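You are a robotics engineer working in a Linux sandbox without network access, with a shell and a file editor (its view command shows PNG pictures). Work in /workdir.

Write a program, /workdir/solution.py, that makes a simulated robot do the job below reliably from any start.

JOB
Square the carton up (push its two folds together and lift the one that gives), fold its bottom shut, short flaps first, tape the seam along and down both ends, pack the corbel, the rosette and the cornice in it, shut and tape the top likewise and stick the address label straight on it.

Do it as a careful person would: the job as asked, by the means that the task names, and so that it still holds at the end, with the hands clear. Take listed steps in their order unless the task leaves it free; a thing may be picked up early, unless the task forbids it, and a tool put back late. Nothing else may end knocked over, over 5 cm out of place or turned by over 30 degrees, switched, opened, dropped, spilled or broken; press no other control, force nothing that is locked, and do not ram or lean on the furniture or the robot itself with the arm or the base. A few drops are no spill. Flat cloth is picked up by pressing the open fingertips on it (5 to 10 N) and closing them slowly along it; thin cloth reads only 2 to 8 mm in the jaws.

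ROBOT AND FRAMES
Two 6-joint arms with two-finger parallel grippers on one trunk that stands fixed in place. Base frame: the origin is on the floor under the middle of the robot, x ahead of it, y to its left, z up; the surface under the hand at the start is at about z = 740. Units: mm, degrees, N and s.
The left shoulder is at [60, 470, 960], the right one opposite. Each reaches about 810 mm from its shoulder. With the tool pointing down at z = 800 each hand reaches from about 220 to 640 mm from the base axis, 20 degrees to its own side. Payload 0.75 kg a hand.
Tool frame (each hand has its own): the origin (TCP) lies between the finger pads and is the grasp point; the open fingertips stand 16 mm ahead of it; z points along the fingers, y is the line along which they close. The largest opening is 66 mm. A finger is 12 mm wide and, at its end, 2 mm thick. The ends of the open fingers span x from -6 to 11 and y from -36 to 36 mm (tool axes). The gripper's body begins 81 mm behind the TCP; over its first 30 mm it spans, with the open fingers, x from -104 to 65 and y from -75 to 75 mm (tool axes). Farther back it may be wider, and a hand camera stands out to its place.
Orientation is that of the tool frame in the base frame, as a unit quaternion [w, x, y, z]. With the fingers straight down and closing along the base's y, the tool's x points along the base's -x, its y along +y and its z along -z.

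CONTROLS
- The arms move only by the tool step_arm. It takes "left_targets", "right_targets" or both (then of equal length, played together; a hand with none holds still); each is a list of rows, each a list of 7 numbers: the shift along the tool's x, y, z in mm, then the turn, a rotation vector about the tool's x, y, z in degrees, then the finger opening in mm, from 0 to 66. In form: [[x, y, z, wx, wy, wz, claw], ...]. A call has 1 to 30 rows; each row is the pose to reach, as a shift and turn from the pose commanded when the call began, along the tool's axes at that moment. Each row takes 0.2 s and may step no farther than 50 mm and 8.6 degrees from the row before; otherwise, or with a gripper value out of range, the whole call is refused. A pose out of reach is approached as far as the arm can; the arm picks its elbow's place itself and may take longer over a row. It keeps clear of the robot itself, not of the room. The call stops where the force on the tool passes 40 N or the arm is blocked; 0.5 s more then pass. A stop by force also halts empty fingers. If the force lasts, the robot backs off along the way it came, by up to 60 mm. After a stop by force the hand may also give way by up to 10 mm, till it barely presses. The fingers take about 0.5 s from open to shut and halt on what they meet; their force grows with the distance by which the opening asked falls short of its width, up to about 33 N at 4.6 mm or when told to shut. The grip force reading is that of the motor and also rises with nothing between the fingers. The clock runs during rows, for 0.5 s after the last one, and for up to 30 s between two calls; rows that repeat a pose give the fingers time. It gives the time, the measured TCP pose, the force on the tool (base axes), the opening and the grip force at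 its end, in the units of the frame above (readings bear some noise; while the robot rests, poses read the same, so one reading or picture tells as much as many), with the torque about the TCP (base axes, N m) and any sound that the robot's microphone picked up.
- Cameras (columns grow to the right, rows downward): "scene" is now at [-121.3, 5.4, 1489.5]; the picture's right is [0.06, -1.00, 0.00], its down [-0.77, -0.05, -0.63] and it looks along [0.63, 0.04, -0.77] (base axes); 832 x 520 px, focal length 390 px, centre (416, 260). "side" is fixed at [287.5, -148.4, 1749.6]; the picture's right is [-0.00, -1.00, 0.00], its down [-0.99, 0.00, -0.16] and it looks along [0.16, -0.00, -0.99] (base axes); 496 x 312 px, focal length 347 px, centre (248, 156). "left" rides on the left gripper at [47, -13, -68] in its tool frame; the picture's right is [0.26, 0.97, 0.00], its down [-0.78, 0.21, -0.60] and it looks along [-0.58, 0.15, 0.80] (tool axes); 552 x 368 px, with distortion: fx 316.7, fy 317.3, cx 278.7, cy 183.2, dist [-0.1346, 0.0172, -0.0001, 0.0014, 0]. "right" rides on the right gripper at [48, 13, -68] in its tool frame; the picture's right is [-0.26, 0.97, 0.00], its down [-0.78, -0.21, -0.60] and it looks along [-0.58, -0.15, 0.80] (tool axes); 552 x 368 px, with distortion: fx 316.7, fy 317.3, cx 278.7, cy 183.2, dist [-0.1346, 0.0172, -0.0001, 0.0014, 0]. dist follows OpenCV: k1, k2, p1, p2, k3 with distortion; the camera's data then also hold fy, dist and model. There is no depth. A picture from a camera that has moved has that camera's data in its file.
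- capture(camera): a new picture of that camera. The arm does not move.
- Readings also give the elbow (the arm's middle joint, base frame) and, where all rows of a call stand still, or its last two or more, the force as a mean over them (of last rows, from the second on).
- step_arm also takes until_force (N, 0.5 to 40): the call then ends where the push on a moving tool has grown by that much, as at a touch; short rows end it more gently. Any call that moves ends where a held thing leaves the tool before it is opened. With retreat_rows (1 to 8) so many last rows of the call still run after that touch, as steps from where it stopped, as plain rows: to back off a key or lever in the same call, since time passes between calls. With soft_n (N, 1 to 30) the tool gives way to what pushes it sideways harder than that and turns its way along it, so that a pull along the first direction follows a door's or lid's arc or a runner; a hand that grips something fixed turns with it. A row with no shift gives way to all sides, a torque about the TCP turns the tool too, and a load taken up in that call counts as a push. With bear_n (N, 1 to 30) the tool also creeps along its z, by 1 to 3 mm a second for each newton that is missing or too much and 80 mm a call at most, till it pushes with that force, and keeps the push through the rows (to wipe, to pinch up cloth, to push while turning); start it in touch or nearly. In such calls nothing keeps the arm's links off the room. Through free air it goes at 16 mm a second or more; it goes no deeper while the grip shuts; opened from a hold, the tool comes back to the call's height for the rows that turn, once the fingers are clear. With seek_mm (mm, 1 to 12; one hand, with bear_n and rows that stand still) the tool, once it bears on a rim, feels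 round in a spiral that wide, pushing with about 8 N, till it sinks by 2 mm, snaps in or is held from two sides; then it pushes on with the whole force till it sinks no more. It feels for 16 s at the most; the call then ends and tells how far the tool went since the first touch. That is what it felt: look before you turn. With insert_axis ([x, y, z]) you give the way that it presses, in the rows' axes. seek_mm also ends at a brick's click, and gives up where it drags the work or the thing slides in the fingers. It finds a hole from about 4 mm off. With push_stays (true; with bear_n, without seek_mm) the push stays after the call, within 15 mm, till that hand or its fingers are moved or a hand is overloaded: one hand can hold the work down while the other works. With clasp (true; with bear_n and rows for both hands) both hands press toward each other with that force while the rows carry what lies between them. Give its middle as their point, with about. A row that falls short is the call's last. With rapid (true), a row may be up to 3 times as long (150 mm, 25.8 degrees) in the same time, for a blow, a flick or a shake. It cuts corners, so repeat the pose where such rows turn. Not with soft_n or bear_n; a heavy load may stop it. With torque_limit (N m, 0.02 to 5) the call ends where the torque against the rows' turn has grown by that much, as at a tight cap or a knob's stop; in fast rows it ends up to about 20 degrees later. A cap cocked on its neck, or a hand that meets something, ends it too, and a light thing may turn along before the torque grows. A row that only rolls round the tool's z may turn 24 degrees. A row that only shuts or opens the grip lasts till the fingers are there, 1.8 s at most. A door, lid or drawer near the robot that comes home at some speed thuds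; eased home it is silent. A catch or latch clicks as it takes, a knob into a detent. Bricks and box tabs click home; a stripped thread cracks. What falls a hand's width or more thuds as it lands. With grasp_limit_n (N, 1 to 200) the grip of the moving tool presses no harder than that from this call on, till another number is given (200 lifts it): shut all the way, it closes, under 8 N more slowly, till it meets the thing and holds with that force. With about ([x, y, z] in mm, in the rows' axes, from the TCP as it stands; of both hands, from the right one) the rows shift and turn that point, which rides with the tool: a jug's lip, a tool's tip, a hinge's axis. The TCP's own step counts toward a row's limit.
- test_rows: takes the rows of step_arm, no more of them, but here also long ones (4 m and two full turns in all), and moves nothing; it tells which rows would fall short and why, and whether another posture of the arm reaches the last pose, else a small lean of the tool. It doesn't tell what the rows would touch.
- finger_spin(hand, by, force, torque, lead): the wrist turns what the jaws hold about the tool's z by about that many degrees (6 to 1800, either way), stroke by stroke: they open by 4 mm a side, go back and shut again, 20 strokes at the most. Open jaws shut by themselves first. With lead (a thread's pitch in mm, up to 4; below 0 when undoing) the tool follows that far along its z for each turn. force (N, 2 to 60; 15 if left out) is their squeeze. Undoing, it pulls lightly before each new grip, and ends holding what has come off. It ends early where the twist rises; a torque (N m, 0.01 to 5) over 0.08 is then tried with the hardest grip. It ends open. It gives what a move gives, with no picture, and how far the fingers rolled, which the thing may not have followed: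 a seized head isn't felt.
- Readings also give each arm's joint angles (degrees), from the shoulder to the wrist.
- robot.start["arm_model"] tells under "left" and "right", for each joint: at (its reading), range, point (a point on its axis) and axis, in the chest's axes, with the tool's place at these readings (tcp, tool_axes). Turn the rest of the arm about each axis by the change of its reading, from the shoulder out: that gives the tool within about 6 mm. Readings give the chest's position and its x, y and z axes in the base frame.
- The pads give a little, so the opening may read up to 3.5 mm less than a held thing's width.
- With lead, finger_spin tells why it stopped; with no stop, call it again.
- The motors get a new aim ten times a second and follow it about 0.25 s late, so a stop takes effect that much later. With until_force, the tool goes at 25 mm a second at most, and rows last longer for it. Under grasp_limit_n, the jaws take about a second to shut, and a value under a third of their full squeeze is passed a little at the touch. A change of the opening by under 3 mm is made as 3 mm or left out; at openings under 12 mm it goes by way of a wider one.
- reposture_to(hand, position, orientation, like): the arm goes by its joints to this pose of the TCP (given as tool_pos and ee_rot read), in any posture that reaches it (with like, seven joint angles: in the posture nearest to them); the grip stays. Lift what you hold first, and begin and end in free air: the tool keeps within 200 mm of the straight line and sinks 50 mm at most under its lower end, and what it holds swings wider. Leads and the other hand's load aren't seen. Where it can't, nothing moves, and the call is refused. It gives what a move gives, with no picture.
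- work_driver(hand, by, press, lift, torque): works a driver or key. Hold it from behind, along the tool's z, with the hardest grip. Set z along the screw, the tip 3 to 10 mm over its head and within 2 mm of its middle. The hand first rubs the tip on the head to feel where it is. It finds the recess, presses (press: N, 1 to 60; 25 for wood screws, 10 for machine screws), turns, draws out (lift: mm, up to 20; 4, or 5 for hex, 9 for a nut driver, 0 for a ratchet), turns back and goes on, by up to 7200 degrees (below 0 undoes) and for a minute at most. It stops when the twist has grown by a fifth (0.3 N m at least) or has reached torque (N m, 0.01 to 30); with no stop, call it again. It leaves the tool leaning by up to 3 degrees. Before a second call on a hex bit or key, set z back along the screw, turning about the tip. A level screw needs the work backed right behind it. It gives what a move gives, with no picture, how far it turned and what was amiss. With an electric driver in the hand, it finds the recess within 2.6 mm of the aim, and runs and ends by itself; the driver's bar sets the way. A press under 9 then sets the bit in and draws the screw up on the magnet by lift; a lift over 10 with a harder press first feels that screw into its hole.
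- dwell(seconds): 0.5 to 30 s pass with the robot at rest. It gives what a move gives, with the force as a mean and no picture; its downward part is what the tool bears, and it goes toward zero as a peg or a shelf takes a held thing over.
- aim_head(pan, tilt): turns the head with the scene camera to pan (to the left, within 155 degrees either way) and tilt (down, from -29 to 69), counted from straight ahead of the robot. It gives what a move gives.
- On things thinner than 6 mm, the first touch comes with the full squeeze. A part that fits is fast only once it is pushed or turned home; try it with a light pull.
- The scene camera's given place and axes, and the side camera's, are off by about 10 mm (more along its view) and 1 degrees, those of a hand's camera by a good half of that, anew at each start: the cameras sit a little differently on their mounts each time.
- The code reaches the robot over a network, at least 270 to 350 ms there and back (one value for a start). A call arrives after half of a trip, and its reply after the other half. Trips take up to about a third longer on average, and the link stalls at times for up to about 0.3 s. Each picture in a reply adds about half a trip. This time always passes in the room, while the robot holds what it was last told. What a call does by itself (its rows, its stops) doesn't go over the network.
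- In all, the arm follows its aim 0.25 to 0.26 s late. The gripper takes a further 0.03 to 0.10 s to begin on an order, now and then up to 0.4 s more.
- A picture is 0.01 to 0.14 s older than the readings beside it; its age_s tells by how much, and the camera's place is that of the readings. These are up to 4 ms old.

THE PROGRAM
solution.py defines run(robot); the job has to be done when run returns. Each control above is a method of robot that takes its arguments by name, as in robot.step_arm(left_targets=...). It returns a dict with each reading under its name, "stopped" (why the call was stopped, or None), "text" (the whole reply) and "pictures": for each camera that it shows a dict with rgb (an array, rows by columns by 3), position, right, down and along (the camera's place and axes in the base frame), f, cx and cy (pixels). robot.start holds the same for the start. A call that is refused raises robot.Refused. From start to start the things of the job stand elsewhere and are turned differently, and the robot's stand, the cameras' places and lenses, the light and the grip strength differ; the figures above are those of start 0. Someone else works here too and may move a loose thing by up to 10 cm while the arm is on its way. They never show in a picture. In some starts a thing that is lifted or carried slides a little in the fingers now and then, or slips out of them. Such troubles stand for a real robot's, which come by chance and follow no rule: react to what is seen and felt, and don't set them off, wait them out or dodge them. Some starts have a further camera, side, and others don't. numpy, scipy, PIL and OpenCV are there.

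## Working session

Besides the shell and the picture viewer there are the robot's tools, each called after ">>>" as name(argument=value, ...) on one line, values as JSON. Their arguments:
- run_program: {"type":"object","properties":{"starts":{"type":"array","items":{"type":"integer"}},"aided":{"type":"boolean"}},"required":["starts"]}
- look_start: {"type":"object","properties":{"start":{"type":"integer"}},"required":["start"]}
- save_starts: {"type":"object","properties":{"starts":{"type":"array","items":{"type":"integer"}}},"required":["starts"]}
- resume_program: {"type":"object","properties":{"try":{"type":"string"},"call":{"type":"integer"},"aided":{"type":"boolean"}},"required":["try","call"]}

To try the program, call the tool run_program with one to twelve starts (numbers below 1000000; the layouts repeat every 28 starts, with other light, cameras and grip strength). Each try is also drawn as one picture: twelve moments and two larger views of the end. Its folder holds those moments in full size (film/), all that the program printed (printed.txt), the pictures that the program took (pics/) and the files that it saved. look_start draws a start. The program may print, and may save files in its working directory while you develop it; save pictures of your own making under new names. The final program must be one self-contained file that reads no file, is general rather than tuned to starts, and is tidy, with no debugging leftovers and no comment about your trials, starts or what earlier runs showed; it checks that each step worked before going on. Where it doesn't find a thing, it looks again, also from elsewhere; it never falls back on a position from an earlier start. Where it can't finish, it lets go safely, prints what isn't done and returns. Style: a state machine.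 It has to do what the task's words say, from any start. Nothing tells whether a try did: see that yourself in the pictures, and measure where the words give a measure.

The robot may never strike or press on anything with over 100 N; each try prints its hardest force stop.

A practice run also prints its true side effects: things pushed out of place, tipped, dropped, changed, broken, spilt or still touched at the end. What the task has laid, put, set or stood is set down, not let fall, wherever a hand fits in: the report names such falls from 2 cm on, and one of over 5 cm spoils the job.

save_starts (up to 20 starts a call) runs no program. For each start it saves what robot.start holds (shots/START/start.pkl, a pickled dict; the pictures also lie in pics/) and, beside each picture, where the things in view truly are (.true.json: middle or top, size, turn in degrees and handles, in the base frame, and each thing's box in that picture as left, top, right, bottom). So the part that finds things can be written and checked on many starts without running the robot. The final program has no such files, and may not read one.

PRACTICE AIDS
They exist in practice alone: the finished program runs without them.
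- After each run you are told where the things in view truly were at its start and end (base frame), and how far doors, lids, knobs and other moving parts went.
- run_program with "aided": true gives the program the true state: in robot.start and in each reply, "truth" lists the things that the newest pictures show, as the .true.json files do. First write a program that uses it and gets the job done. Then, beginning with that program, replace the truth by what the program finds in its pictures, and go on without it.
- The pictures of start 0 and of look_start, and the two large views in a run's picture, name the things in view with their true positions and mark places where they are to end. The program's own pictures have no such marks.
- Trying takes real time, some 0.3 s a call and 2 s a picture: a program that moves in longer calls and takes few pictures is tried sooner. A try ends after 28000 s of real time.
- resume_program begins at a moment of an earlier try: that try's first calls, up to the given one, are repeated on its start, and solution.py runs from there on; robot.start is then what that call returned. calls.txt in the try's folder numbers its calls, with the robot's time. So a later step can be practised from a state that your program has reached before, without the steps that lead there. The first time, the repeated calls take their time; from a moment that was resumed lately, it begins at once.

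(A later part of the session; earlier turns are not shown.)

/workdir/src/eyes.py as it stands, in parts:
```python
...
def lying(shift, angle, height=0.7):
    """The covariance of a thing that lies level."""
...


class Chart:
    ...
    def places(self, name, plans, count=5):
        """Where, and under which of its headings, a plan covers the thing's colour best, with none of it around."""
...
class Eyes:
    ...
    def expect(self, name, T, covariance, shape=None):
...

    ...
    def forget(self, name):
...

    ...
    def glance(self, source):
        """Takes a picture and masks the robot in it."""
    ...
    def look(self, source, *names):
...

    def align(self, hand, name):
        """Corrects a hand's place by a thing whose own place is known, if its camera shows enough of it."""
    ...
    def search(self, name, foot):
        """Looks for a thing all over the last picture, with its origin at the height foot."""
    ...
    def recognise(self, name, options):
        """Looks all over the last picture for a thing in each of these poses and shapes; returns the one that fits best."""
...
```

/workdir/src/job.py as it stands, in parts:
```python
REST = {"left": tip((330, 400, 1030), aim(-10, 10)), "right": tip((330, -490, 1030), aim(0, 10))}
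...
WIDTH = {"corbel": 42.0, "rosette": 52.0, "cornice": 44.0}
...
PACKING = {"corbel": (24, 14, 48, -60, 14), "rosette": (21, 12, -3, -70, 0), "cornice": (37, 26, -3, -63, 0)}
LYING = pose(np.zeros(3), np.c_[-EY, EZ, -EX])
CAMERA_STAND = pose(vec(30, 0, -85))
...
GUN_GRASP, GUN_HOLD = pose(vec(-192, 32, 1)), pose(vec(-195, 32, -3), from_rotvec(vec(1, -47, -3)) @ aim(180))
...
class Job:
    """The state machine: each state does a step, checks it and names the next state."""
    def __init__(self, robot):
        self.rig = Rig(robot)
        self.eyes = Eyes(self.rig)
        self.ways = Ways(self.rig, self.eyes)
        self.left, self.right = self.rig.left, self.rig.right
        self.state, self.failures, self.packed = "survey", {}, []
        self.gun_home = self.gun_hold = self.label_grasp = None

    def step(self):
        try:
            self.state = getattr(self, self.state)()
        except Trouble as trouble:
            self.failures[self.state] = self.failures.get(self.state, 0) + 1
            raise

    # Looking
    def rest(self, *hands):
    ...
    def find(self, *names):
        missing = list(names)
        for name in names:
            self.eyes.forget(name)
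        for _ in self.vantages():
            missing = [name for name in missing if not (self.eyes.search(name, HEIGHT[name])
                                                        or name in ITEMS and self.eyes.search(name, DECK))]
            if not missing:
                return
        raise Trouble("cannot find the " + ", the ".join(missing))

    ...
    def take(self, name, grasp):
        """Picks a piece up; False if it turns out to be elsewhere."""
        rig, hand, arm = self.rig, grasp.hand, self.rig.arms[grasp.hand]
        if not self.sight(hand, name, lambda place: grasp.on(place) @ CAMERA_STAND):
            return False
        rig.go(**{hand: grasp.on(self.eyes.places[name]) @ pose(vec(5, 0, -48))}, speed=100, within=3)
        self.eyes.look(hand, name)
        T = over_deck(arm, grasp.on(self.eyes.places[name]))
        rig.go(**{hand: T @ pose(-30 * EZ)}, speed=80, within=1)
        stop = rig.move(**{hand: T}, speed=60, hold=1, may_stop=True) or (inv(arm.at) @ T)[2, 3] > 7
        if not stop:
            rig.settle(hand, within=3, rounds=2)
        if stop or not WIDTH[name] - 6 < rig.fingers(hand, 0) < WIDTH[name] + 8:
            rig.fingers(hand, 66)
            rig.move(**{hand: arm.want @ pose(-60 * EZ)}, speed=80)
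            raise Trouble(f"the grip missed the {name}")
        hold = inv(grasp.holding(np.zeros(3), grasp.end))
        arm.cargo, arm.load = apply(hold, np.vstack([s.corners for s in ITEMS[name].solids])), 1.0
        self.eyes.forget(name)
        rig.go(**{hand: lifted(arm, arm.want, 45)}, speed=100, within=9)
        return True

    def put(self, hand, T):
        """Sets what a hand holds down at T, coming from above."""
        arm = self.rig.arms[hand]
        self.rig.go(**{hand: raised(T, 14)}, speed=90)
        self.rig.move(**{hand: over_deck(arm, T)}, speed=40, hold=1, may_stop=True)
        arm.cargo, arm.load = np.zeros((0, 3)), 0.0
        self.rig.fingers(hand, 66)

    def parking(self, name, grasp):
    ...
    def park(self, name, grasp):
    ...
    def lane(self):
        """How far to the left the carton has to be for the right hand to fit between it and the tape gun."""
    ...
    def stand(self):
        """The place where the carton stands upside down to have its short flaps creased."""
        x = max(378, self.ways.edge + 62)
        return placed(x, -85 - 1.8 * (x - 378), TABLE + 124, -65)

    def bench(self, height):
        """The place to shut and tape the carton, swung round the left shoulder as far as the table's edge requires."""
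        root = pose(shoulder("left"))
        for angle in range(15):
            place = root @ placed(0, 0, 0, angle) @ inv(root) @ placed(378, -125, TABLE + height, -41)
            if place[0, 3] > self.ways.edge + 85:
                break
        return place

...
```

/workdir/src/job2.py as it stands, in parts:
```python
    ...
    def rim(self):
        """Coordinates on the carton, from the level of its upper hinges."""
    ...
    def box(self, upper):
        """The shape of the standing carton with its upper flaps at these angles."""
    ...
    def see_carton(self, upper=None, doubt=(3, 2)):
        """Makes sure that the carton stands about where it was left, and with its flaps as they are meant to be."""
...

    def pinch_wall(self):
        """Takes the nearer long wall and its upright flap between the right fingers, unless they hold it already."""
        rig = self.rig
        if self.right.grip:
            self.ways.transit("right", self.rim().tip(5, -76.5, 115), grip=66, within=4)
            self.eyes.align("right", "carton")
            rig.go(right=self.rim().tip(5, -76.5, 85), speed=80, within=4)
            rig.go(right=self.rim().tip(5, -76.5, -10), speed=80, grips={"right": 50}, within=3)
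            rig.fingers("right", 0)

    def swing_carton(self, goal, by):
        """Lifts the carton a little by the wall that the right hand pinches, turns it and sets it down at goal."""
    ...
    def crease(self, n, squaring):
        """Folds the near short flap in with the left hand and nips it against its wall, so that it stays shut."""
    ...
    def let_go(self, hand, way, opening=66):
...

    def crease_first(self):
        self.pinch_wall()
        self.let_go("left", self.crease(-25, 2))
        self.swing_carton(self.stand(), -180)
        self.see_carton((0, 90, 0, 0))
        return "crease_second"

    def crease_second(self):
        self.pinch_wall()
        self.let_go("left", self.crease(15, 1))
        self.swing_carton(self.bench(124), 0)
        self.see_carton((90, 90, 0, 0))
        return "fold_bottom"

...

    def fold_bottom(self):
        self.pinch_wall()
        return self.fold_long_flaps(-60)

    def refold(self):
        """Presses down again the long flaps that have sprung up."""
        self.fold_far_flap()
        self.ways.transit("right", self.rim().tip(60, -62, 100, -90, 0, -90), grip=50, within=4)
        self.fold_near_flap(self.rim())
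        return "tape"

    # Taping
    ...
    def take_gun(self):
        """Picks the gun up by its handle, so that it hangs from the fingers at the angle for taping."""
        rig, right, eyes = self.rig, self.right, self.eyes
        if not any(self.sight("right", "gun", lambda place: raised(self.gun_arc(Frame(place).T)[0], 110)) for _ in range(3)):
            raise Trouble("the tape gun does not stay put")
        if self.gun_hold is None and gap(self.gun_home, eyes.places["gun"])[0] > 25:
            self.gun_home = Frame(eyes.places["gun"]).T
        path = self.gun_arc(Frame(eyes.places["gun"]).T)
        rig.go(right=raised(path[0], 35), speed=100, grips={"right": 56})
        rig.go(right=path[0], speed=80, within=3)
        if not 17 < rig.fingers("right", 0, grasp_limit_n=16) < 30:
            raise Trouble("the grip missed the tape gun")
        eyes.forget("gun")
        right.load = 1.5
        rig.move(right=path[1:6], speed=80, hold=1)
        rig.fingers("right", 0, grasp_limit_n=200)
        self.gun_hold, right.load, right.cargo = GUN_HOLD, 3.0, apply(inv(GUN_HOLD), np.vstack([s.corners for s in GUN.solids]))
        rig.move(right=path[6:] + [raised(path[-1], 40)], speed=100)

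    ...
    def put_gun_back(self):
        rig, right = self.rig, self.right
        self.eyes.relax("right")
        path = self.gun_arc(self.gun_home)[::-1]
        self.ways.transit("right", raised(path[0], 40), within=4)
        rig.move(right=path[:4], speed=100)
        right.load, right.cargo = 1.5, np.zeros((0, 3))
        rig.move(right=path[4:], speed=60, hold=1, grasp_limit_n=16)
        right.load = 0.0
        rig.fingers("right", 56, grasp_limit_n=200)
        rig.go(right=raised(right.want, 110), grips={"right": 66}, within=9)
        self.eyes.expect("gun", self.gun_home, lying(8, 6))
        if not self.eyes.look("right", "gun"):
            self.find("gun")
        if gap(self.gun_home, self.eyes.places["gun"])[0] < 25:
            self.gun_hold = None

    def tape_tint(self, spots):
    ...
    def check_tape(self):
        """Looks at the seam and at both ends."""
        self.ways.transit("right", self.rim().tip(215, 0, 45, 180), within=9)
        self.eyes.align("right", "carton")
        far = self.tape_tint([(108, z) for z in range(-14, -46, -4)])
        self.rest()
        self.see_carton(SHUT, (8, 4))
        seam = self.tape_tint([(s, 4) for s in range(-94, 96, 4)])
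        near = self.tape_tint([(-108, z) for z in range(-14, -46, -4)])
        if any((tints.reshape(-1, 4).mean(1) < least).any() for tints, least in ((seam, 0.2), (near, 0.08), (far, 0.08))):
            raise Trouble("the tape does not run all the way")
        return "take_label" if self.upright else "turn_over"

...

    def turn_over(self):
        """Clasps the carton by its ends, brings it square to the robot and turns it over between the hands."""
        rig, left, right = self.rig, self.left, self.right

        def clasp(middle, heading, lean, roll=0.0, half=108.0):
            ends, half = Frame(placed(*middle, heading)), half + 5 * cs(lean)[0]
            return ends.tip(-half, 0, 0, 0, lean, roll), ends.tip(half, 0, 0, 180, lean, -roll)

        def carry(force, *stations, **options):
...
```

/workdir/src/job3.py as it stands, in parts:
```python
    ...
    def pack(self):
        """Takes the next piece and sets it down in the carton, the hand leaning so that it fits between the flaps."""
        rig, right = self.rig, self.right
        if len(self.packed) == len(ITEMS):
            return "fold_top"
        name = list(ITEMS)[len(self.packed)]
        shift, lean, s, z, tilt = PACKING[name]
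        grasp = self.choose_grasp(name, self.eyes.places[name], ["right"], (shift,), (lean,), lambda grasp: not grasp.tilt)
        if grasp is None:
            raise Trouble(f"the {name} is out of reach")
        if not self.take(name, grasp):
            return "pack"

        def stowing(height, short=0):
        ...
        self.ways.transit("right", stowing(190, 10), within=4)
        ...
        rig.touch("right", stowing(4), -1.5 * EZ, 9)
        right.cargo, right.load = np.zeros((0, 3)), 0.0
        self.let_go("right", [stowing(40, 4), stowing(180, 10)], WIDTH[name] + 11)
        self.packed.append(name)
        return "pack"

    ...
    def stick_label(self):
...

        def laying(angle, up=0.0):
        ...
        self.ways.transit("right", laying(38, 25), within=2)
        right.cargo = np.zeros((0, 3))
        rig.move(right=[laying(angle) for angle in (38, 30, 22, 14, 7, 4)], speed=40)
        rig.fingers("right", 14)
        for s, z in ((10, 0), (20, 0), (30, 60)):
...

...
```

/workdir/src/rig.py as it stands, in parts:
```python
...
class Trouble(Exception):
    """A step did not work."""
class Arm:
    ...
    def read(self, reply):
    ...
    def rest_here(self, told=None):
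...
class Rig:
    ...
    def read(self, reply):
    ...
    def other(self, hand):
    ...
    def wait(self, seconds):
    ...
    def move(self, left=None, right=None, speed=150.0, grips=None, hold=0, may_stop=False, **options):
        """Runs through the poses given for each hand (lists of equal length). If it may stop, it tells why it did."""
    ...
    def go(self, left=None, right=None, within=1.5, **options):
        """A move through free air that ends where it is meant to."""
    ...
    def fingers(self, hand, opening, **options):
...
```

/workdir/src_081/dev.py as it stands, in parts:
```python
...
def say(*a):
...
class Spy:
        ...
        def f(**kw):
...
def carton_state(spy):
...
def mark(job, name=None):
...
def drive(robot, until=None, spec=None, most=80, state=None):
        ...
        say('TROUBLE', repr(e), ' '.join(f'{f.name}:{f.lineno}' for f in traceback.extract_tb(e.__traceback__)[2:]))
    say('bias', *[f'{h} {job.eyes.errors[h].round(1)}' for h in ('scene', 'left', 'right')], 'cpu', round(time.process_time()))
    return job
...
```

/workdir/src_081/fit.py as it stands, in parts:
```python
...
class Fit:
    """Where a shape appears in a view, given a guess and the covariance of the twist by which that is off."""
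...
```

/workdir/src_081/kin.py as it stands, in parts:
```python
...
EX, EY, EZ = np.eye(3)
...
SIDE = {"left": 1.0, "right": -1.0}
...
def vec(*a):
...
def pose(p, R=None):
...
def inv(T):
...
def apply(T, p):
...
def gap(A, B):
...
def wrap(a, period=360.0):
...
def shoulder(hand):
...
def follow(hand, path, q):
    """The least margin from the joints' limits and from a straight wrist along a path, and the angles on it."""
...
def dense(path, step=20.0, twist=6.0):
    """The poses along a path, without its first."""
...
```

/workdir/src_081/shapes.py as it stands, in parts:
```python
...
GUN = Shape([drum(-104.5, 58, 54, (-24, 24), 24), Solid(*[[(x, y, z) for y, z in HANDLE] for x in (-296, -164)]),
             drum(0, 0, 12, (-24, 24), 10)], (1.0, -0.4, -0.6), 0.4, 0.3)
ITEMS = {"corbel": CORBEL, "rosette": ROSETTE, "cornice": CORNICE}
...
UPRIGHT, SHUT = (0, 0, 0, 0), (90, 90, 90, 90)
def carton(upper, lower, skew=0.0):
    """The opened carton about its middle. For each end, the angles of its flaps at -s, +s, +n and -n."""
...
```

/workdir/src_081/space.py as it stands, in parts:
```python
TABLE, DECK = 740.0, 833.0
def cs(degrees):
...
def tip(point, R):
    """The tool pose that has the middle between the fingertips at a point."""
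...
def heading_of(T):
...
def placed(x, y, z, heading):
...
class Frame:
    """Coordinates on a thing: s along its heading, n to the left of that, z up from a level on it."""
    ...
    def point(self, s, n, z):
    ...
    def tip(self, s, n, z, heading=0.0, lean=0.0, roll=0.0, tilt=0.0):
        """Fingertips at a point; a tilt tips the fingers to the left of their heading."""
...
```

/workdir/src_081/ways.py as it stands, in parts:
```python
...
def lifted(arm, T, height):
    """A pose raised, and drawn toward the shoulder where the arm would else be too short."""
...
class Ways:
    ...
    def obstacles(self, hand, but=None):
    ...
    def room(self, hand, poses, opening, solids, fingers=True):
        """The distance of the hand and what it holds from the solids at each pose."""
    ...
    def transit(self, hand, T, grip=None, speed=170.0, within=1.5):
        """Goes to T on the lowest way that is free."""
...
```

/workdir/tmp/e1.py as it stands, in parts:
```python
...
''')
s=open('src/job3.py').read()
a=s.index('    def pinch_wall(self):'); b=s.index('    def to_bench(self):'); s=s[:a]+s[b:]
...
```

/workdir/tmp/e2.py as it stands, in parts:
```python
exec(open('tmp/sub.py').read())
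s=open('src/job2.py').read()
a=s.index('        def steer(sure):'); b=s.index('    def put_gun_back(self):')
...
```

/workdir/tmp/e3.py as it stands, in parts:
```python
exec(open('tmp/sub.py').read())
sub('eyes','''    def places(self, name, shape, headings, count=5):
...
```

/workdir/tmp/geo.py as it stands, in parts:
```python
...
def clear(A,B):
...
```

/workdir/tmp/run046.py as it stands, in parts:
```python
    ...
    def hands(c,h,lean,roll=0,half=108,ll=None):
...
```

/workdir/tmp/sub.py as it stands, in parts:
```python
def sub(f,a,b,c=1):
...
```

```bash
cd /workdir; cat src/fit.py; cat tmp/g2.py tmp/g3.py; cat tmp/dry.py
```

```text
class Solid:
    """A convex body between two polygons with the same number of corners."""

    def __init__(self, base, top):
        self.base, self.top = np.array(base, float), np.array(top, float)
        k = len(self.base)
        i, j = np.arange(k), (np.arange(k) + 1) % k
        self.corners = P = np.vstack([self.base, self.top])
        normals = np.vstack([np.cross(P[k + j] - P[i], P[k + i] - P[j])]
                            + [np.cross(Q[i], Q[j]).sum(0) for Q in (self.base - P[0], self.top - P[k])])
        anchors = P[np.r_[i, 0, k]]
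        outward = np.sign(((anchors - P.mean(0)) * normals).sum(1))
        self.normals = normals * (outward / np.linalg.norm(normals, axis=1))[:, None]
        self.offsets = (self.normals * anchors).sum(1)
        self.edges = np.vstack([np.c_[i, j, i, 0 * i + k], np.c_[k + i, k + j, i, 0 * i + k + 1], np.c_[j, k + j, i, j]])

    def moved(self, T):
        return Solid(apply(T, self.base), apply(T, self.top))

    def holds(self, points):
        return (points @ self.normals.T < self.offsets).all(1)

    def hit(self, eye, rays):
        """At which multiple of each ray it enters the body; infinite where it misses."""
        slope = rays @ self.normals.T
        t = (self.offsets - self.normals @ eye) / np.where(np.abs(slope) < 1e-9, 1e-9, slope)
        enter, leave = np.where(slope < 0, t, 0).max(1), np.where(slope < 0, np.inf, t).min(1)
        return np.where(enter < leave, enter, np.inf)


def block(x, y, z):
    return Solid(*[[(x[0], y[0], h), (x[1], y[0], h), (x[1], y[1], h), (x[0], y[1], h)] for h in z])


def drum(x, y, radius, z, sides=20):
    return Solid(*[[(x + radius * cs(a)[0], y + radius * cs(a)[1], h) for a in np.arange(sides) * 360 / sides] for h in z])


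def rod(a, b, radius):
    z = unit(b - a)
    x = unit(np.cross(z, (0.01, 0.02, 1.0)))
    return drum(0, 0, radius, (-radius / 2, np.linalg.norm(b - a) + radius / 2), 6).moved(pose(a, np.c_[x, np.cross(z, x), z]))


def nearest(solids, eye, rays):
    return np.min([s.hit(eye, rays) for s in solids] + [np.full(len(rays), np.inf)], axis=0)


class Shape:
    """Solids, and the mix of the logarithms of red, green and blue in which they stand out.

    inner weighs the edges inside the outline, doubt those on it where the colours step the wrong way.
    """

    def __init__(self, solids, paint, inner=0.5, doubt=0.0):
        self.solids, self.paint, self.inner, self.doubt = solids, np.float32(paint), inner, doubt

    def at(self, T):
        return [s.moved(T) for s in self.solids]


class Outline:
    """Points on the edges of a shape that a camera sees, with how they move as the shape does."""

    def __init__(self, camera, shape, T, blockers=(), spacing=4.0, most=450):
        eye = apply(inv(T), camera.T[:3, 3])
        pixel = max(np.linalg.norm(s.corners.mean(0) - eye) for s in shape.solids) / camera.f[0]
        points, along, outward, creased = [], [], [], []
        for s in shape.solids:
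            facing = s.normals @ eye > s.offsets
            for a, b, f, g in s.edges:
                crease = facing[f] and facing[g] and s.normals[f] @ s.normals[g] < 0.6
                d = s.corners[b] - s.corners[a]
                n = round(np.linalg.norm(d) / (spacing * pixel))
                if n and (facing[f] != facing[g] or crease):
                    side = unit(np.cross(d, s.corners[a] - eye))
                    line = s.corners[a] + np.outer((np.arange(n) + 0.5) / n, d)
                    lean = (s.normals[f] - s.normals[g]) * 0.8
                    points.append(line)
                    creased.append(crease & ~np.any([o.holds(line + k * lean) for o in shape.solids for k in (-1, 1)], 0))
                    along += [unit(d)] * n
                    outward += [side * np.sign(side @ (s.corners[a] - s.corners.mean(0)))] * n
        P, along, outward, creased = np.vstack(points), np.array(along), np.array(outward), np.concatenate(creased)
        rays = P - eye
        far = np.linalg.norm(rays, axis=1)
        seen = (nearest(shape.solids, eye, rays) > 1 - 0.8 / far) & (apply(inv(camera.T) @ T, P)[:, 2] > 25)
        seen &= nearest(blockers, camera.T[:3, 3], rays @ T[:3, :3].T) > 1
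        close = nearest(shape.solids, eye, rays + outward * (far * 0.3 / camera.f[0])[:, None])
        beyond = nearest(shape.solids, eye, rays + outward * (far * 3.0 / camera.f[0])[:, None])
        outer = np.isinf(close) & np.isinf(beyond)
        clear = np.minimum(np.abs(close - 1), np.abs(beyond - 1)) * far > 6
        seen &= outer | ((shape.inner > 0) & (clear | creased))
        keep = np.flatnonzero(seen)
        keep = keep[::max(1, math.ceil(len(keep) / most))]
        self.camera, self.local, self.outer = camera, P[keep], outer[keep]
        self.along, self.outward = along[keep], outward[keep]
        self.weight = np.where(self.outer, 1.0, shape.inner)
        self.place(T)

    def place(self, T):
        P = apply(T, self.local)
        self.pixels = self.camera.project(P)
        flow = np.stack([self.camera.project(P + e) - self.pixels for e in np.eye(3)], -1)
        tangent, out = [np.einsum("nij,nj->ni", flow, v @ T[:3, :3].T) for v in (self.along, self.outward)]
        self.tangent = tangent / (np.linalg.norm(tangent, axis=1)[:, None] + 1e-9)
        normal = self.tangent[:, ::-1] * (1, -1)
        self.normal = normal * np.sign((normal * out).sum(1))[:, None]
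        self.flow = np.concatenate([flow, np.radians(np.cross((P - T[:3, 3])[:, None], flow))], -1)


class View:
    """A picture made ready for finding edges in it, with the parts masked that the robot hides."""

    TURNS = 16

    def __init__(self, camera, hiding=()):
        self.camera, self.soft = camera, 0.03 if camera.dist.any() else 0.045
        self.log = cv2.GaussianBlur(np.log(camera.rgb.astype(np.float32) + 12), (0, 0), 0.8)
        self.grey = self.log @ np.float32([0.33, 0.34, 0.33])
        h, w = self.grey.shape
        grid = np.stack(np.meshgrid(np.arange(1.5, w, 4), np.arange(1.5, h, 4)), -1)
        free = np.isinf(nearest(hiding, camera.T[:3, 3], camera.rays(grid))).reshape(grid.shape[:2])
        free = cv2.resize(free.astype(np.uint8), (w, h), interpolation=cv2.INTER_NEAREST)
        self.free = cv2.erode(free, np.ones((5, 5), np.uint8), borderValue=0).astype(np.float32)
        self.maps = {}

    @staticmethod
    def at(image, pixels):
        uv = pixels.astype(np.float32)
        return cv2.remap(image, uv[..., 0], uv[..., 1], cv2.INTER_LINEAR)

    def responses(self, paint, reach):
        """For each direction of an outer, then of an inner edge: how near such an edge each pixel is."""
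        key = (paint.tobytes(), reach)
        if key not in self.maps:
            if any(k[0] != key[0] for k in self.maps):
                self.maps.clear()
            layers, hidden = [], np.uint8(self.free == 0)
            for image, signed in ((self.log @ paint, True), (self.grey, False)):
                size, angle = cv2.cartToPolar(*(cv2.Sobel(image, cv2.CV_32F, *d, scale=-0.125) for d in ((1, 0), (0, 1))))
                strength = np.uint8(255 * size ** 2 / (size ** 2 + self.soft ** 2) * self.free)
                angle = np.uint8(angle * (255.9 / math.tau))
                for k in range(self.TURNS if signed else self.TURNS // 2):
                    cosine = np.cos((np.arange(256) / 256 - k / self.TURNS) * math.tau)
                    table = np.uint8(255 * np.clip((cosine if signed else np.abs(cosine)) * 6 - 4.7, 0, 1))
                    r = cv2.multiply(strength, cv2.LUT(angle, table), scale=1 / 255)
                    r = cv2.blur(cv2.dilate(r, np.ones((reach, reach), np.uint8)), (reach, reach))
                    layers.append(cv2.copyTo(hidden * np.uint8(76), hidden, r))
            self.maps[key] = np.array(layers)
        return self.maps[key]

    def scores(self, outline, paint, twists, reach):
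        maps = self.responses(paint, reach)
        some = slice(None, None, max(1, len(outline.local) // 110))
        normal, weight = outline.normal[some], outline.weight[some]
        layer = np.rint(np.arctan2(normal[:, 1], normal[:, 0]) / math.tau * self.TURNS).astype(int) % self.TURNS
        layer = np.where(outline.outer[some], layer, self.TURNS + layer % (self.TURNS // 2))
        u, v = [np.clip(outline.pixels[some, i] + 0.5 + twists @ outline.flow[some, i].T, 0, maps.shape[2 - i] - 1).astype(int)
                for i in (0, 1)]
        return maps[layer, v, u] @ weight / (255 * weight.sum())

    def edges(self, outline, shape, reach):
        """The offset of the best edge along each point's normal, its strength, and whether the point shows."""
        steps = np.arange(-reach - 3, reach + 3.1, 0.5)
        line = outline.pixels[:, None] + outline.normal[:, None] * steps[:, None]
        profile = sum(self.at(self.log, line + k * outline.tangent[:, None]) for k in (-1.5, 0, 1.5)) / 3
        slope = np.linalg.norm(profile[:, 2:] - profile[:, :-2], axis=2)[:, 3:-3] / math.sqrt(3)
        step = (profile[:, :-8] - profile[:, 8:]) @ shape.paint
        gate = np.where(outline.outer[:, None], np.clip(step / 0.12, shape.doubt, 1), 1.0)
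        peak = (slope[:, 1:-1] >= slope[:, :-2]) & (slope[:, 1:-1] > slope[:, 2:])
        strength = (gate * slope ** 2 / (slope ** 2 + self.soft ** 2))[:, 1:-1] * peak
        rows = np.arange(len(slope))
        k = np.argmax(strength * np.exp(-(steps[5:-5] / reach) ** 2), axis=1)
        a, b, c = (slope[rows, k + i] for i in range(3))
        offset = steps[5 + k] + 0.25 * np.clip((a - c) / np.minimum(a - 2 * b + c, -1e-6), -1, 1)
        shows = self.at(self.free, outline.pixels[:, None])[:, 0] > 0.5
        return offset, strength[rows, k] * shows, shows


class Fit:
    """Where a shape appears in a view, given a guess and the covariance of the twist by which that is off."""

    def __init__(self, view, shape, guess, spread, blockers=(), draws=3000):
        self.view, self.shape, self.guess, self.spread = view, shape, guess, spread
        self.twist, self.known, self.quality, self.count, self.score = np.zeros(6), np.zeros((6, 6)), 0.0, 0.0, 0.0
        for width, share in ((1.3, 1.0), (0.5, 0.4)):
            self.outline = Outline(view.camera, shape, nudged(guess, self.twist), blockers)
            if len(self.outline.local) > 5:
                starts = self.search(int(draws * share), width) + [self.twist]
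                self.score, self.twist, self.known, self.quality, self.count = max(map(self.refine, starts), key=lambda r: r[0])
        self.T = nudged(guess, self.twist)

    def search(self, draws, width):
        """A few different twists that lay the outline on edges of the picture."""
        rng, root = np.random.default_rng(0), np.linalg.cholesky(self.spread)
        z, z0 = rng.normal(size=(draws, 6)) * width, np.linalg.solve(root, self.twist)
        for reach, jitter in ((7, 0.3), (5, 0.15), (3, 0.0)):
            score = self.view.scores(self.outline, self.shape.paint, z @ root.T, reach) - 0.004 * ((z + z0) ** 2).sum(1)
            z = z[np.argsort(-score)[:max(1, draws // 40)]]
            if jitter:
                z = np.vstack([z] + [z + rng.normal(size=z.shape) * jitter * width * f for f in np.linspace(0.2, 1, 20)])
        starts = []
        for twist in z @ root.T + self.twist:
            if len(starts) < 2 and all(np.abs(self.outline.flow @ (twist - t)).mean() > 3 for t in starts):
                starts.append(twist)
        return starts

    def refine(self, twist):
        o, prior = self.outline, np.linalg.inv(self.spread)
        for reach in (6, 4, 3, 2):
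            o.place(nudged(self.guess, twist))
            offset, strength, shows = self.view.edges(o, self.shape, reach)
            J, change = np.einsum("ni,nij->nj", o.normal, o.flow), np.zeros(6)
            for scale in (0.6, 0.4, 0.3):
                miss = offset - J @ change
                w = o.weight * strength / (1 + (miss / (scale * reach)) ** 2) ** 2
                w *= min(1.0, 40.0 / (w.sum() + 1e-6))
                known = J.T @ (J * w[:, None])
                change = np.linalg.solve(known + prior, J.T @ (w * offset) - prior @ twist)
            twist = twist + change
        found = (o.weight * strength * np.exp(-((offset - J @ change) / 1.3) ** 2)).sum()
        shown = (o.weight * shows).sum()
        score = (found + 0.3 * (o.weight.sum() - shown)) / o.weight.sum() - 0.004 * twist @ prior @ twist
        return score, twist, known, found / max(shown, 1.0), found
exec(open('/workdir/tmp/dry.py').read())
import glob
from PIL import Image
def eye(f):
    p,cam,free,truth=pickle.load(open(f,'rb')); e=unplain(p,{}); c=object.__new__(Camera); c.__dict__.update(cam); v=View(c); v.free=free.astype(np.float32); e.view=v; return e,truth
if __name__=='__main__':
  ims=[]
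  for f in ['081_start0/eye_0379','081_start3/eye_0385','081_start3/eye_0279']+[g[14:-4] for g in sorted(glob.glob('/workdir/runs/07[5-9]_start17/eye_07*'))[:0]]:
    e,t=eye(f'/workdir/runs/{f}.pkl'); F=Frame(e.places['carton'],48)
    u=np.arange(-190,109,1.0); n=np.arange(-76,77,1.0)
    P=np.array([[F.point(max(a,-108),b,4+min(a+108,0)) for a in u] for b in n[::-1]])
    im=e.view.camera.sample(P); ims.append((255*(im/255.)**0.7).astype(np.uint8))
    L=e.view.camera.sample(P,e.view.log); 
    for name,w in (('r-b',(1,0,-1)),('g-b',(0,1,-1)),('grey',(.33,.33,.33))):
        X=L@np.float32(w); mid=X[np.abs(n)<14].mean(0); side=X[(np.abs(n)>36)&(np.abs(n)<58)].mean(0)
        print(f[9:],name,' '.join(f'{100*x:.0f}' for x in (mid-side)[:290].reshape(-1,10).mean(1)))
  Image.fromarray(np.hstack(ims)).resize((1346,230)).save('/workdir/tmp/m1.png')
import time
__name__='x'; exec(open('/workdir/tmp/g2.py').read())
UP=[(0,0,0,0),(40,0,0,0),(0,40,0,0),(90,0,0,0),(0,90,0,0),(90,90,0,0),(90,90,48,0),(90,90,48,48),SHUT]
def standing(up): return [(('U' if up else 'D',u),placed(378,-125,TABLE+(51 if up else 124),-41),carton(u,SHUT if up else UPRIGHT)) for u in UP]
def ajar(sk,fl): 
    c,s=cs(sk); return (('L',sk,fl),placed(430,-50,TABLE,0)@pose(vec(0,-76.5*s,76.5*c))@LYING,carton((fl,0,0,0),UPRIGHT,sk))
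ly=[ajar(7,40)]+[ajar(s,0) for s in (0,15,30,45,60)]
def last(r): return sorted(glob.glob(f'/workdir/runs/{r}/eye_*.pkl'))[-1]
for f,opts in ((last('081_start0'),standing(1)),(last('081_start3'),standing(1)),(last('081_start1'),ly),(last('080_start7'),ly),(last('081_start8'),ly),('/workdir/runs/081_start3/eye_0385.pkl',standing(0)+standing(1)[:1]),('/workdir/runs/081_start3/eye_0437.pkl',standing(1)+standing(0)[-1:]),('/workdir/runs/081_start3/eye_0169.pkl',ly+standing(0)[1:3]),('/workdir/runs/081_start3/eye_0209.pkl',ly[:1]+standing(0))):
    e,t=eye(f); t0=time.time(); k=e.recognise('carton',[o[1:] for o in opts]); T=e.places['carton']; fit=e.fit('carton')
    c=t['carton']; print(f[14:],None if k is None else opts[k][0],ints(T[:3,3]),round(heading_of(T)),f'q{fit.quality:.2f} n{fit.count:.0f} {time.time()-t0:.0f}s | true',ints(c['centre']),c['yaw'],round(t['carton left wall']['now']),[round(v['now']) for n,v in t.items() if 'flap' in n])
"""Kinematic dry run: exec this, then job=load(mark) or job=synth(...); run(job, state, until)."""
import pickle, traceback, sys, os
exec(open('/workdir/tmp/lib.py').read())
_s=open('/workdir/src/dev.py').read(); exec(_s[_s.index('def plain('):_s.index('def mark(')])
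def ints(v): return '(' + ' '.join(str(int(round(x))) for x in v) + ')'
def DEV_gun(*a): pass
def DEV(*a,**k): pass
VERB=[1]; WORST={}
def here(): return ' '.join(f'{f.name}:{f.lineno}' for f in traceback.extract_stack() if f.filename=='<string>' and hasattr(Job,f.name) and f.name!='step')
def send(self, rows, options):
    info=[]
    for h,r in rows.items():
        a=self.arms[h]; st=0; q4=999; mg=999
        for T in r:
            a.order(T); st=max(st,stretch(a,T)); q4=min(q4,a.q_want[4]); mg=min(mg,margin(a.q_want))
        a.reading=a.as_read(a.want); a.at=a.want if not(a.push@JOB[0].rim().vector(1,0,0)<-4.9 and a.load==3 and apply(inv(JOB[0].rim().T)@a.want,a.point)[2]>10) else shifted(a.want,JOB[0].rim().vector(-25,0,0)); a.at=raised(a.at,-12) if a.load==3 and a.push[2]<-4 and apply(inv(JOB[0].rim().T)@a.want,a.point)[0]<-112 else a.at; a.at=shifted(a.at,15*EY) if JOB[0].state=='square_up' and h=='right' and a.push[1]>6.5 else a.at; a.q=a.q_want.copy(); a.told=a.reading; a.opening=a.grip if a.grip else (a.opening if a.load else 0)
        info.append((h,r,st,q4,mg))
    for h,r,st,q4,mg in info:
        a=self.arms[h]; pts=np.vstack([BODY,fingers_at(a.grip),a.cargo])
        o=clearance(np.array([apply(T,pts) for T in (r if len(rows)==1 else r[-1:])]),arm_solids(self.other(h),0.0)).min()
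        c=clearance(np.array([apply(T,BODY) for T in r]),JOB[0].eyes.blockers()+[block((JOB[0].ways.edge,1100),(-800,800),(500,TABLE))]).min()
        bad=st>597 or q4<10 or mg<2.5 or o<5 or c<-3
        if VERB[0]>1 or bad and VERB[0]: print('  ','!' if bad else ' ',h[0],len(r),'tip',ints(tip_of(a.want)),f'st{st:.0f} q4 {q4:.0f} m{mg:.0f} other{o:.0f} body{c:.0f}',here())
    self.clock+=0.2*len(r)+0.9; self.sounds+=['rip']; self.reply={'stopped':None,'text':''}
Rig.send=send
def fingers(self,hand,opening,**k):
    a=self.arms[hand]; a.grip=opening; a.opening=opening or (46.5 if JOB[0].state in ('pack','clear_table') else WIDE[0]); return a.opening
WIDE=[24]
Rig.fingers=fingers; Rig.wait=lambda *a:None
def touch(self,hand,T,push,reach=12): self.arms[hand].push=np.asarray(push,float); self.move(**{hand:T}); return True
Rig.touch=touch
Eyes.glance=lambda self,s:None; Eyes.spot=lambda *a,**k:True
JOB=[None]
Rig.settle=lambda *a,**k:None
def load(f):
    job=unplain(pickle.load(open(f,'rb'))[0],{}); JOB[0]=job; job.rig.sounds=[]; job.rig.reply={}
    for k,v in (('gun_home',None),('gun_hold',None),('packed',[])): job.__dict__.setdefault(k,v)
    return job
def run(job,until=None,most=30):
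    for _ in range(most):
        if job.state in (None,until) or not hasattr(job,job.state): break
        t=job.rig.clock; s=job.state
        try: job.state=getattr(job,job.state)()
        except Trouble as e: print('TROUBLE',e,[f'{f.name}:{f.lineno}' for f in traceback.extract_tb(e.__traceback__)[1:]]); return False
        if VERB[0]>1: print('==',s,f'{job.rig.clock-t:.0f}s')
    return True
```

```bash
cd /workdir; cat > tmp/e4.py <<'E'
exec(open('tmp/sub.py').read())
sub('job','''        self.state, self.failures, self.packed = "survey", {}, []
        self.gun_home = self.gun_hold = self.label_grasp = None

    def step(self):
        try:
            self.state = getattr(self, self.state)()
        except Trouble as trouble:
            self.failures[self.state] = self.failures.get(self.state, 0) + 1
            raise
''','''        self.state, self.failed, self.visits, self.failures = "survey", None, Counter(), Counter()
        self.upright, self.packed, self.doubts = False, [], []
        self.carried = self.grasp = self.gun_home = self.gun_hold = self.label_grasp = None

    def step(self):
        """Runs one state. One that fails leads to recovery, and one that keeps failing to giving up."""
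        state = self.state
        self.visits[state] += 1
        try:
            if self.visits[state] > 15:
                raise Trouble("there is no headway")
            self.state = getattr(self, state)()
        except Exception as trouble:
            self.report(trouble)
            self.failures[state] += 1
            self.failed = self.failed if state in ("recover", "give_up") else state
            self.state = "done" if state == "give_up" else "recover" if self.failures[state] < 4 else "give_up"

    def report(self, trouble):
        print(f"{self.state.replace('_', ' ')}: {trouble}")
''')
sub('job','''            rig.move(**{hand: arm.want @ pose(-60 * EZ)}, speed=80)
            raise''','''            rig.move(**{hand: arm.want @ pose(-60 * EZ)}, speed=80)
            self.eyes.forget(name)
            raise''')
sub('job','''        self.eyes.forget(name)
        rig.go(**{hand: lifted(arm, arm.want, 45)}''','''        self.carried, self.grasp = name, grasp
        self.eyes.forget(name)
        rig.go(**{hand: lifted(arm, arm.want, 45)}''')
sub('job','''        arm.cargo, arm.load = np.zeros((0, 3)), 0.0
        self.rig.fingers(hand, 66)
''','''        self.unload(arm)
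        self.rig.fingers(hand, 66)

    def unload(self, arm):
        self.carried, arm.cargo, arm.load = None, np.zeros((0, 3)), 0.0
''')
sub('job','''    def bench(self, height):
        """The place to shut and tape the carton, swung round the left shoulder as far as the table's edge requires."""
        root = pose(shoulder("left"))
        for angle in range(15):
            place = root @ placed(0, 0, 0, angle) @ inv(root) @ placed(378, -125, TABLE + height, -41)''','''    def bench(self):
        """The place to shut and tape the carton, swung round the left shoulder as far as the table's edge requires."""
        root = pose(shoulder("left"))
        for angle in range(15):
            place = root @ placed(0, 0, 0, angle) @ inv(root) @ placed(378, -125, MIDDLE[self.upright], -41)''')
sub('job','''placed(x, -85 - 1.8 * (x - 378), TABLE + 124, -65)''','''placed(x, -85 - 1.8 * (x - 378), MIDDLE[False], -65)''')
sub('job','''LYING = pose''','''# The height of the standing carton's middle, by whether it is upright.
MIDDLE = {False: TABLE + 124, True: TABLE + 51}
LYING = pose''')
sub('job2','''    def pinch_wall(self):
        """Takes the nearer long wall and its upright flap between the right fingers, unless they hold it already."""
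        rig = self.rig
        if self.right.grip:
            self.ways.transit("right", self.rim().tip(5, -76.5, 115), grip=66, within=4)
            self.eyes.align("right", "carton")
            rig.go(right=self.rim().tip(5, -76.5, 85), speed=80, within=4)
            rig.go(right=self.rim().tip(5, -76.5, -10), speed=80, grips={"right": 50}, within=3)
            rig.fingers("right", 0)
''','''    def pinch_wall(self, side=-1):
        """Takes a long wall and its upright flap between the right fingers, unless they hold it already."""
        def pinch(z):
            return self.rim().tip(5, 76.5 * side, z, 90 + 90 * side)
        if self.right.grip:
            self.ways.transit("right", pinch(115), grip=66, within=4)
            self.eyes.align("right", "carton")
            self.rig.go(right=pinch(85), speed=80, within=4)
            self.rig.go(right=pinch(-10), speed=80, grips={"right": 50}, within=3)
            self.rig.fingers("right", 0)

    def astray(self, goal):
        """Whether the carton stands too far from a place to be worked on there."""
        place = self.eyes.places["carton"]
        return gap(place, goal)[0] > 22 or abs(wrap(heading_of(place) - heading_of(goal), 180)) > 9

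    def hold_at(self, goal, side=-1):
        """Has the right hand hold the carton by a wall, standing at goal."""
        self.pinch_wall(side)
        if self.astray(goal):
            self.swing_carton(goal, 0)
            self.see_carton()
''')
sub('job2','''    def crease_first(self):
        self.pinch_wall()''','''    def crease_first(self):
        self.hold_at(self.stand(), 1)''')
sub('job2','''        self.pinch_wall()
        self.let_go("left", self.crease(15, 1))
        self.swing_carton(self.bench(124), 0)
        self.see_carton((90, 90, 0, 0))
        return "fold_bottom"''','''        self.let_go("left", self.crease(15, 1))
        self.swing_carton(self.bench(), 0)
        self.see_carton((90, 90, 0, 0))
        return "fold_long"''')
sub('job2','''    def fold_bottom(self):
        self.pinch_wall()
''','''    def fold_long(self):
        self.hold_at(self.bench())
''')
sub('job2','''        """Presses down again the long flaps that have sprung up."""
''','''        """Presses down again the long flaps that have sprung up."""
        if self.astray(self.bench()):
            self.slide_carton(self.bench())
            self.rig.go(*[lifted(arm, arm.want, 110) for arm in (self.left, self.right)], within=9)
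            self.rest("right")
''')
sub('job2','''        self.gun_hold, right.load, right.cargo = GUN_HOLD, 3.0, apply(inv(GUN_HOLD), np.vstack([s.corners for s in GUN.solids]))
''','''        self.carried, self.gun_hold = "gun", GUN_HOLD
        right.load, right.cargo = 3.0, apply(inv(GUN_HOLD), np.vstack([s.corners for s in GUN.solids]))
''')
sub('job2','''        if self.gun_hold is None and gap(self.gun_home, eyes.places["gun"])[0] > 25:
            self.gun_home''','''        if self.gun_shelved and gap(self.gun_home, eyes.places["gun"])[0] > 25:
            self.gun_home''')
sub('job2','''        eyes.forget("gun")
        right.load = 1.5''','''        eyes.forget("gun")
        self.gun_shelved, right.load = False, 1.5''')
sub('job2','''        right.load = 0.0
        rig.fingers("right", 56''','''        self.unload(right)
        rig.fingers("right", 56''')
sub('job2','''        right.load, right.cargo = 1.5, np.zeros((0, 3))
''','''        right.load = 1.5
''')
sub('job2','''        if gap(self.gun_home, self.eyes.places["gun"])[0] < 25:
            self.gun_hold = None
''','''        self.gun_shelved = gap(self.gun_home, self.eyes.places["gun"])[0] < 25
''')
sub('job','''self.upright, self.packed, self.doubts = False, [], []''','''self.upright, self.gun_shelved, self.packed, self.doubts = False, True, [], []''')
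sub('job2','''            raise Trouble("the tape does not run all the way")
''','''            if self.failures["check_tape"] < 2:
                raise Trouble("the tape does not run all the way")
            self.doubts.append(f"the tape on the {'top' if self.upright else 'bottom'} does not look complete")
        self.failures["check_tape"] = 0
''')
s=open('src/job2.py').read(); i=s.index('    def turn_over(self):')
s=s[:i]+'''    @staticmethod
    def clasp(middle, heading, lean, roll=0.0, half=108.0):
        """The poses of both hands with their fingertips on the carton's ends."""
        ends, half = Frame(placed(*middle, heading)), half + 5 * cs(lean)[0]
        return ends.tip(-half, 0, 0, 0, lean, roll), ends.tip(half, 0, 0, 180, lean, -roll)

    def carry(self, force, *stations, **options):
        """Takes both hands through clasping poses while they press toward each other."""
        way = vec(*cs(stations[-1][1]), 0)
        self.left.push, self.right.push = force * way, -force * way
        self.rig.move(*zip(*[self.clasp(*station) for station in stations]), **options)

    def stands(self):
        return self.rim().point(0, 0, -51), self.rim().heading

    def slide_carton(self, place):
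        """Clasps the carton by its ends and slides it to a place."""
        for hand, T in zip(SIDE, self.clasp(self.stands()[0] + 90 * EZ, self.stands()[1], 35, 0, 175)):
            self.ways.transit(hand, T, grip=66, within=4)
            self.eyes.align(hand, "carton")
        (start, heading), goal, turned = self.stands(), place[:3, 3] - 3 * EZ, heading_of(place)
        self.rig.go(*self.clasp(start, heading, 35, 0, 125))
        self.carry(5, (start, heading, 35), speed=30)
        for part in np.split(np.linspace(0, 1, 13)[1:], 3):
            self.carry(5, *[(start + (goal - start) * u, heading + (turned - heading) * u, 35) for u in part], speed=60)
        self.carry(0, (goal, turned, 35, 0, 125))
        self.eyes.expect("carton", place, lying(14, 4))
        self.see_carton()

    def turn_over(self):
        """Brings the carton square to the robot and turns it over between the hands."""
        rig, clasp, carry, spot = self.rig, self.clasp, self.carry, (max(395, self.ways.edge + 85), self.lane())
        self.slide_carton(placed(*spot, MIDDLE[False], -90))
        start, heading = self.stands()
        rig.go(*zip(*[clasp(start + 30 * EZ, heading, lean, roll, 140) for lean, roll in
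                      ((50, 0), (70, 0), (70, -45), (70, -90), (70, -135), (70, -180))]))
        rig.go(*clasp(start, heading, 70, -180, 123))
        carry(8, (start, heading, 70, -180), speed=30)
        top, low = vec(*spot, 925), vec(*spot, TABLE + 53)
        carry(8, (start + 30 * EZ, heading, 70, -180), (top, -90, 90, -180), speed=80)
        carry(8, *[(top, -90, 90, roll) for roll in range(-170, 1, 10)], speed=130)
        carry(8, (top, -90, 70), (low + 15 * EZ, -90, 70), speed=80)
        carry(8, (low, -90, 70), speed=30)
        carry(0, (low + 5 * EZ, -90, 70, 0, 126), speed=60)
        rig.go(*clasp(low + 150 * EZ, -90, 60, 0, 160), within=9)
        self.eyes.expect("carton", placed(*spot, MIDDLE[True], -90), lying(10, 4), carton(UPRIGHT, SHUT))
        self.see_carton()
        self.upright = True
        return "to_bench"
'''
open('src/job2.py','w').write(s)
sub('job3','''        self.pinch_wall()
        self.swing_carton(self.bench(51), 0)
''','''        self.hold_at(self.bench())
''')
sub('job3','''        right.cargo, right.load = np.zeros((0, 3)), 0.0
        self.let_go("right", [stowing(40, 4), stowing(180, 10)], WIDTH[name] + 11)
        self.packed.append(name)
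''','''        self.unload(right)
        self.packed.append(name)
        self.let_go("right", [stowing(40, 4), stowing(180, 10)], WIDTH[name] + 11)
''')
sub('job3','''        self.pinch_wall()
        retreat''','''        self.hold_at(self.bench())
        retreat''')
sub('job3','''        rig.fingers("right", 0)
        rig.move(right=[self.label_pinch''','''        rig.fingers("right", 0)
        self.carried = "label"
        rig.move(right=[self.label_pinch''')
sub('job3','''        right.cargo = np.zeros((0, 3))
        rig.move(right=[laying(angle) for angle in (38, 30, 22, 14, 7, 4)], speed=40)
''','''        self.unload(right)
        rig.move(right=[laying(angle) for angle in (38, 30, 22, 14, 7, 4)], speed=40)
''')
open('src/job3.py','a').write('''
    # Recovering

    def withdraw(self, arm):
        """Takes a hand back or up, whichever leaves it more room."""
        solids, ends = self.ways.obstacles(arm.hand), []
        for T in (lifted(arm, arm.want @ pose(-70 * EZ), 20), lifted(arm, arm.want @ pose(-25 * EZ), 70), lifted(arm, arm.want, 50)):
            path = dense([arm.want, T], 12)
            if follow(arm.hand, map(arm.as_read, path), arm.q_want)[0] > 0:
                ends.append((np.minimum(self.ways.room(arm.hand, path, arm.opening, solids), 25).mean(), T))
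        if ends:
            self.rig.move(**{arm.hand: max(ends, key=lambda end: end[0])[1]}, speed=70, may_stop=True)

    def back_off(self):
        """Lets go of the carton, puts a piece or the tape gun away and takes both hands clear."""
        rig = self.rig
        holder = self.carried and rig.arms[self.grasp.hand if self.carried in ITEMS else "right"]
        if holder and holder.opening < {"gun": 23, "label": 0, **WIDTH}[self.carried] - 8:
            self.unload(holder)
            holder = None
        for arm in rig.arms.values():
            arm.push, arm.point = np.zeros(3), np.zeros(3)
            arm.rest_here(arm.told)
            if arm is not holder:
                arm.load = 0.0
                rig.fingers(arm.hand, max(arm.grip, 50), grasp_limit_n=200)
        for arm in rig.arms.values():
            if gap(arm.at, REST[arm.hand])[0] > 40:
                self.withdraw(arm)
        self.rest(*[hand for hand, arm in rig.arms.items() if arm is not holder])
        if self.carried == "gun":
            self.put_gun_back()
        elif self.carried in ITEMS:
            self.park(self.carried, self.grasp)
        if not self.carried:
            self.rest()

    def flaps(self, upper):
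        """The angles of the standing carton's upper flaps in the last picture, given a guess."""
        eyes, upper = self.eyes, list(upper)
        for k in (2, 3, 0, 1):
            upper[k] = max((0, 22, 45, 68, 90), key=lambda angle: Fit(
                eyes.view, self.box(upper[:k] + [angle] + upper[k + 1:]), eyes.places["carton"], lying(2, 1), (), 200).score)
        return upper

    def size_up(self):
        """Looks what has become of the carton, and names the state that goes on from there."""
        eyes, opening = self.eyes, self.failed in ("lay_out", "square_up", "wedge", "stand_up")
        last = eyes.places.get("carton", self.bench())
        eyes.glance("scene")
        if opening and eyes.search("carton", TABLE):
            return "lay_out"
        cases = [(False, UPRIGHT), (False, (40, 0, 0, 0))] if opening else [(self.upright, upper) for upper in FOLDS]
        cases += [(True, UPRIGHT)] * (self.failed == "turn_over")
        heading = heading_of(self.stand() if opening else self.bench() if last[2, 2] < 0.9 else last)
        options = [(placed(*last[:2, 3], MIDDLE[up], heading), carton(upper, SHUT if up else UPRIGHT)) for up, upper in cases]
        options += [(placed(*last[:2, 3], TABLE + 76) @ LYING, carton((40, 0, 0, 0), UPRIGHT, 7))] * opening
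        k = eyes.recognise("carton", options)
        if k is None:
            raise Trouble("cannot make out the carton")
        if k == len(cases):
            return "stand_up"
        self.upright = cases[k][0]
        upper = self.flaps(cases[k][1])
        eyes.shapes["carton"] = self.box(upper)
        if upper[3] > 30:
            return self.failed if self.failed in ("turn_over", "take_label", "stick_label", "dab_label") else "refold"
        if upper[2] > 30:
            return "fold_long"
        if self.upright:
            return "fold_top" if len(self.packed) == len(ITEMS) else "to_bench"
        return "fold_long" if min(upper[:2]) > 60 else "crease_first"

    def recover(self):
        """Backs off, finds what has been lost and sees where to take the work up again."""
        self.back_off()
        if self.failed == "survey":
            return "survey"
        lost = [name for name in ("gun", *ITEMS) if name not in self.eyes.places and name not in self.packed]
        if lost:
            self.find(*lost)
        return "clear_table" if self.failed == "clear_table" else self.size_up()

    def give_up(self):
        print(f"Not done: the work stopped at the step '{self.failed.replace('_', ' ')}'; that and the later steps are left.")
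        self.back_off()
        return "done"
''')
sub('job','''LYING = pose''','''# The stages of shutting an end, as the angles of its flaps.
FOLDS = (UPRIGHT, (90, 0, 0, 0), (0, 90, 0, 0), (90, 90, 0, 0), (90, 90, 48, 0), (90, 90, 48, 48), SHUT)
LYING = pose''')
s=open('src/dev.py').read()
a=s.index('    try:\n        for _ in range(most)'); b=s.index("    say('bias'")
s=s[:a]+'''    for _ in range(most):
        if job.state in (None, until) or not hasattr(job, job.state) or sum(job.failures.values()) > PATIENCE[0]: break
        job.step(); job.rig.wait(0.5); mark(job)
    say('END', job.state, dict(job.failures), job.doubts)
'''+s[b:]+'''
PATIENCE = [3]
def report_logged(job, e):
    for c in ('left', 'right', 'scene'): job.rig.look(c)
    say('  end', job.rig.robot.n, carton_state(job.rig.robot))
    say('TROUBLE', job.rig.robot.n, job.state, repr(e), ' '.join(f'{f.name}:{f.lineno}' for f in traceback.extract_tb(e.__traceback__)[1:]))
Job.report = report_logged
_flaps = Job.flaps
def flaps_logged(job, upper):
    r = _flaps(job, upper); say('  flaps', job.upright, upper, r, carton_state(job.rig.robot)); return r
Job.flaps = flaps_logged
'''
open('src/dev.py','w').write(s)
E
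python3 tmp/e4.py; head -12 src/kin.py; cat tmp/w10.py; cat st.sh
```

```text
import itertools
import math

import cv2
import numpy as np
from scipy.spatial.transform import Rotation

EX, EY, EZ = np.eye(3)
DOWN = np.diag([-1.0, 1.0, -1.0])
SIDE = {"left": 1.0, "right": -1.0}
UPPER, FORE, HAND = math.hypot(300.0, 60.0), 300.0, 199.7
CRANK = math.atan2(60.0, 300.0)
from w8 import *
import time
Rig.read=lambda *a:None
def synth(k, base='/workdir/runs/080_start0/mark_0013.pkl'):
    job=load(base); T=truth(k)
    for h in SIDE: job.eyes.errors[h]=np.zeros(6); job.rig.arms[h].correct(np.zeros(6))
    job.ways.edge={0:240,15:240,23:240,26:240,27:240,1:290,8:290,14:290,22:340}.get(k,190); job.ways.back=job.ways.edge+465
    for n in ITEMS:
        t=T.get(n)
        if t: job.eyes.places[n]=placed(*t['centre'][:2],740,t['yaw']); job.ways.back=max(job.ways.back,t['centre'][0]+70)
        else: job.eyes.places[n]=placed(*SLOT[n],DECK,90)
    t=T.get('carton')
    if t: job.eyes.places['carton']=placed(*(vec(*t['centre'][:2])+75*vec(*cs(t['yaw']))),740,t['yaw']+90)
    else: job.eyes.places['carton']=placed(job.ways.edge+200,-215,740,0)
    t=T['address label']; job.eyes.places['label']=placed(*t['centre'][:2],815,t['yaw'])
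    t=T.get('red tape gun')
    job.eyes.places['gun']=job.gun_home=pose(vec(*t['centre'][:2],769),turn(EZ,t['yaw']))@pose(vec(140.5,-49.5,0)) if t else placed(job.ways.edge+348,-565,769,2)
    return job
def take(self,name,g):
    print('  take',name,g.hand,'sh',g.shift,'a',g.askew,'l',g.lean,'t',g.tilt,end=';') if self.state=='clear_table' and (g.cost>3) else 0; return _take(self,name,g)
_take=Job.take; Job.take=take
_dn=Job.shove
def dn(self,name): print('  SHOVE',name,end=';'); return _dn(self,name)
Job.shove=dn
if __name__=='__main__':
  for k in map(int,sys.argv[2:]) if len(sys.argv)>2 else range(28):
    t=time.time(); print('###',k,end=' '); job=synth(k); VERB[0]=int(os.environ.get('V',0)); run(job,sys.argv[1]); print(f'{time.time()-t:.0f}s')
#!/bin/bash
# st.sh N: last state and trouble of the newest N runs
cd /workdir; for d in $(ls -d runs/* | tail -${1:-6}); do echo "$d $(grep '^==' $d/log.txt | tail -1) stops:$(grep -c STOP $d/log.txt)"; grep -E "TROUBLE|^  *failed" $d/log.txt | cut -c1-${W:-200}; done
```

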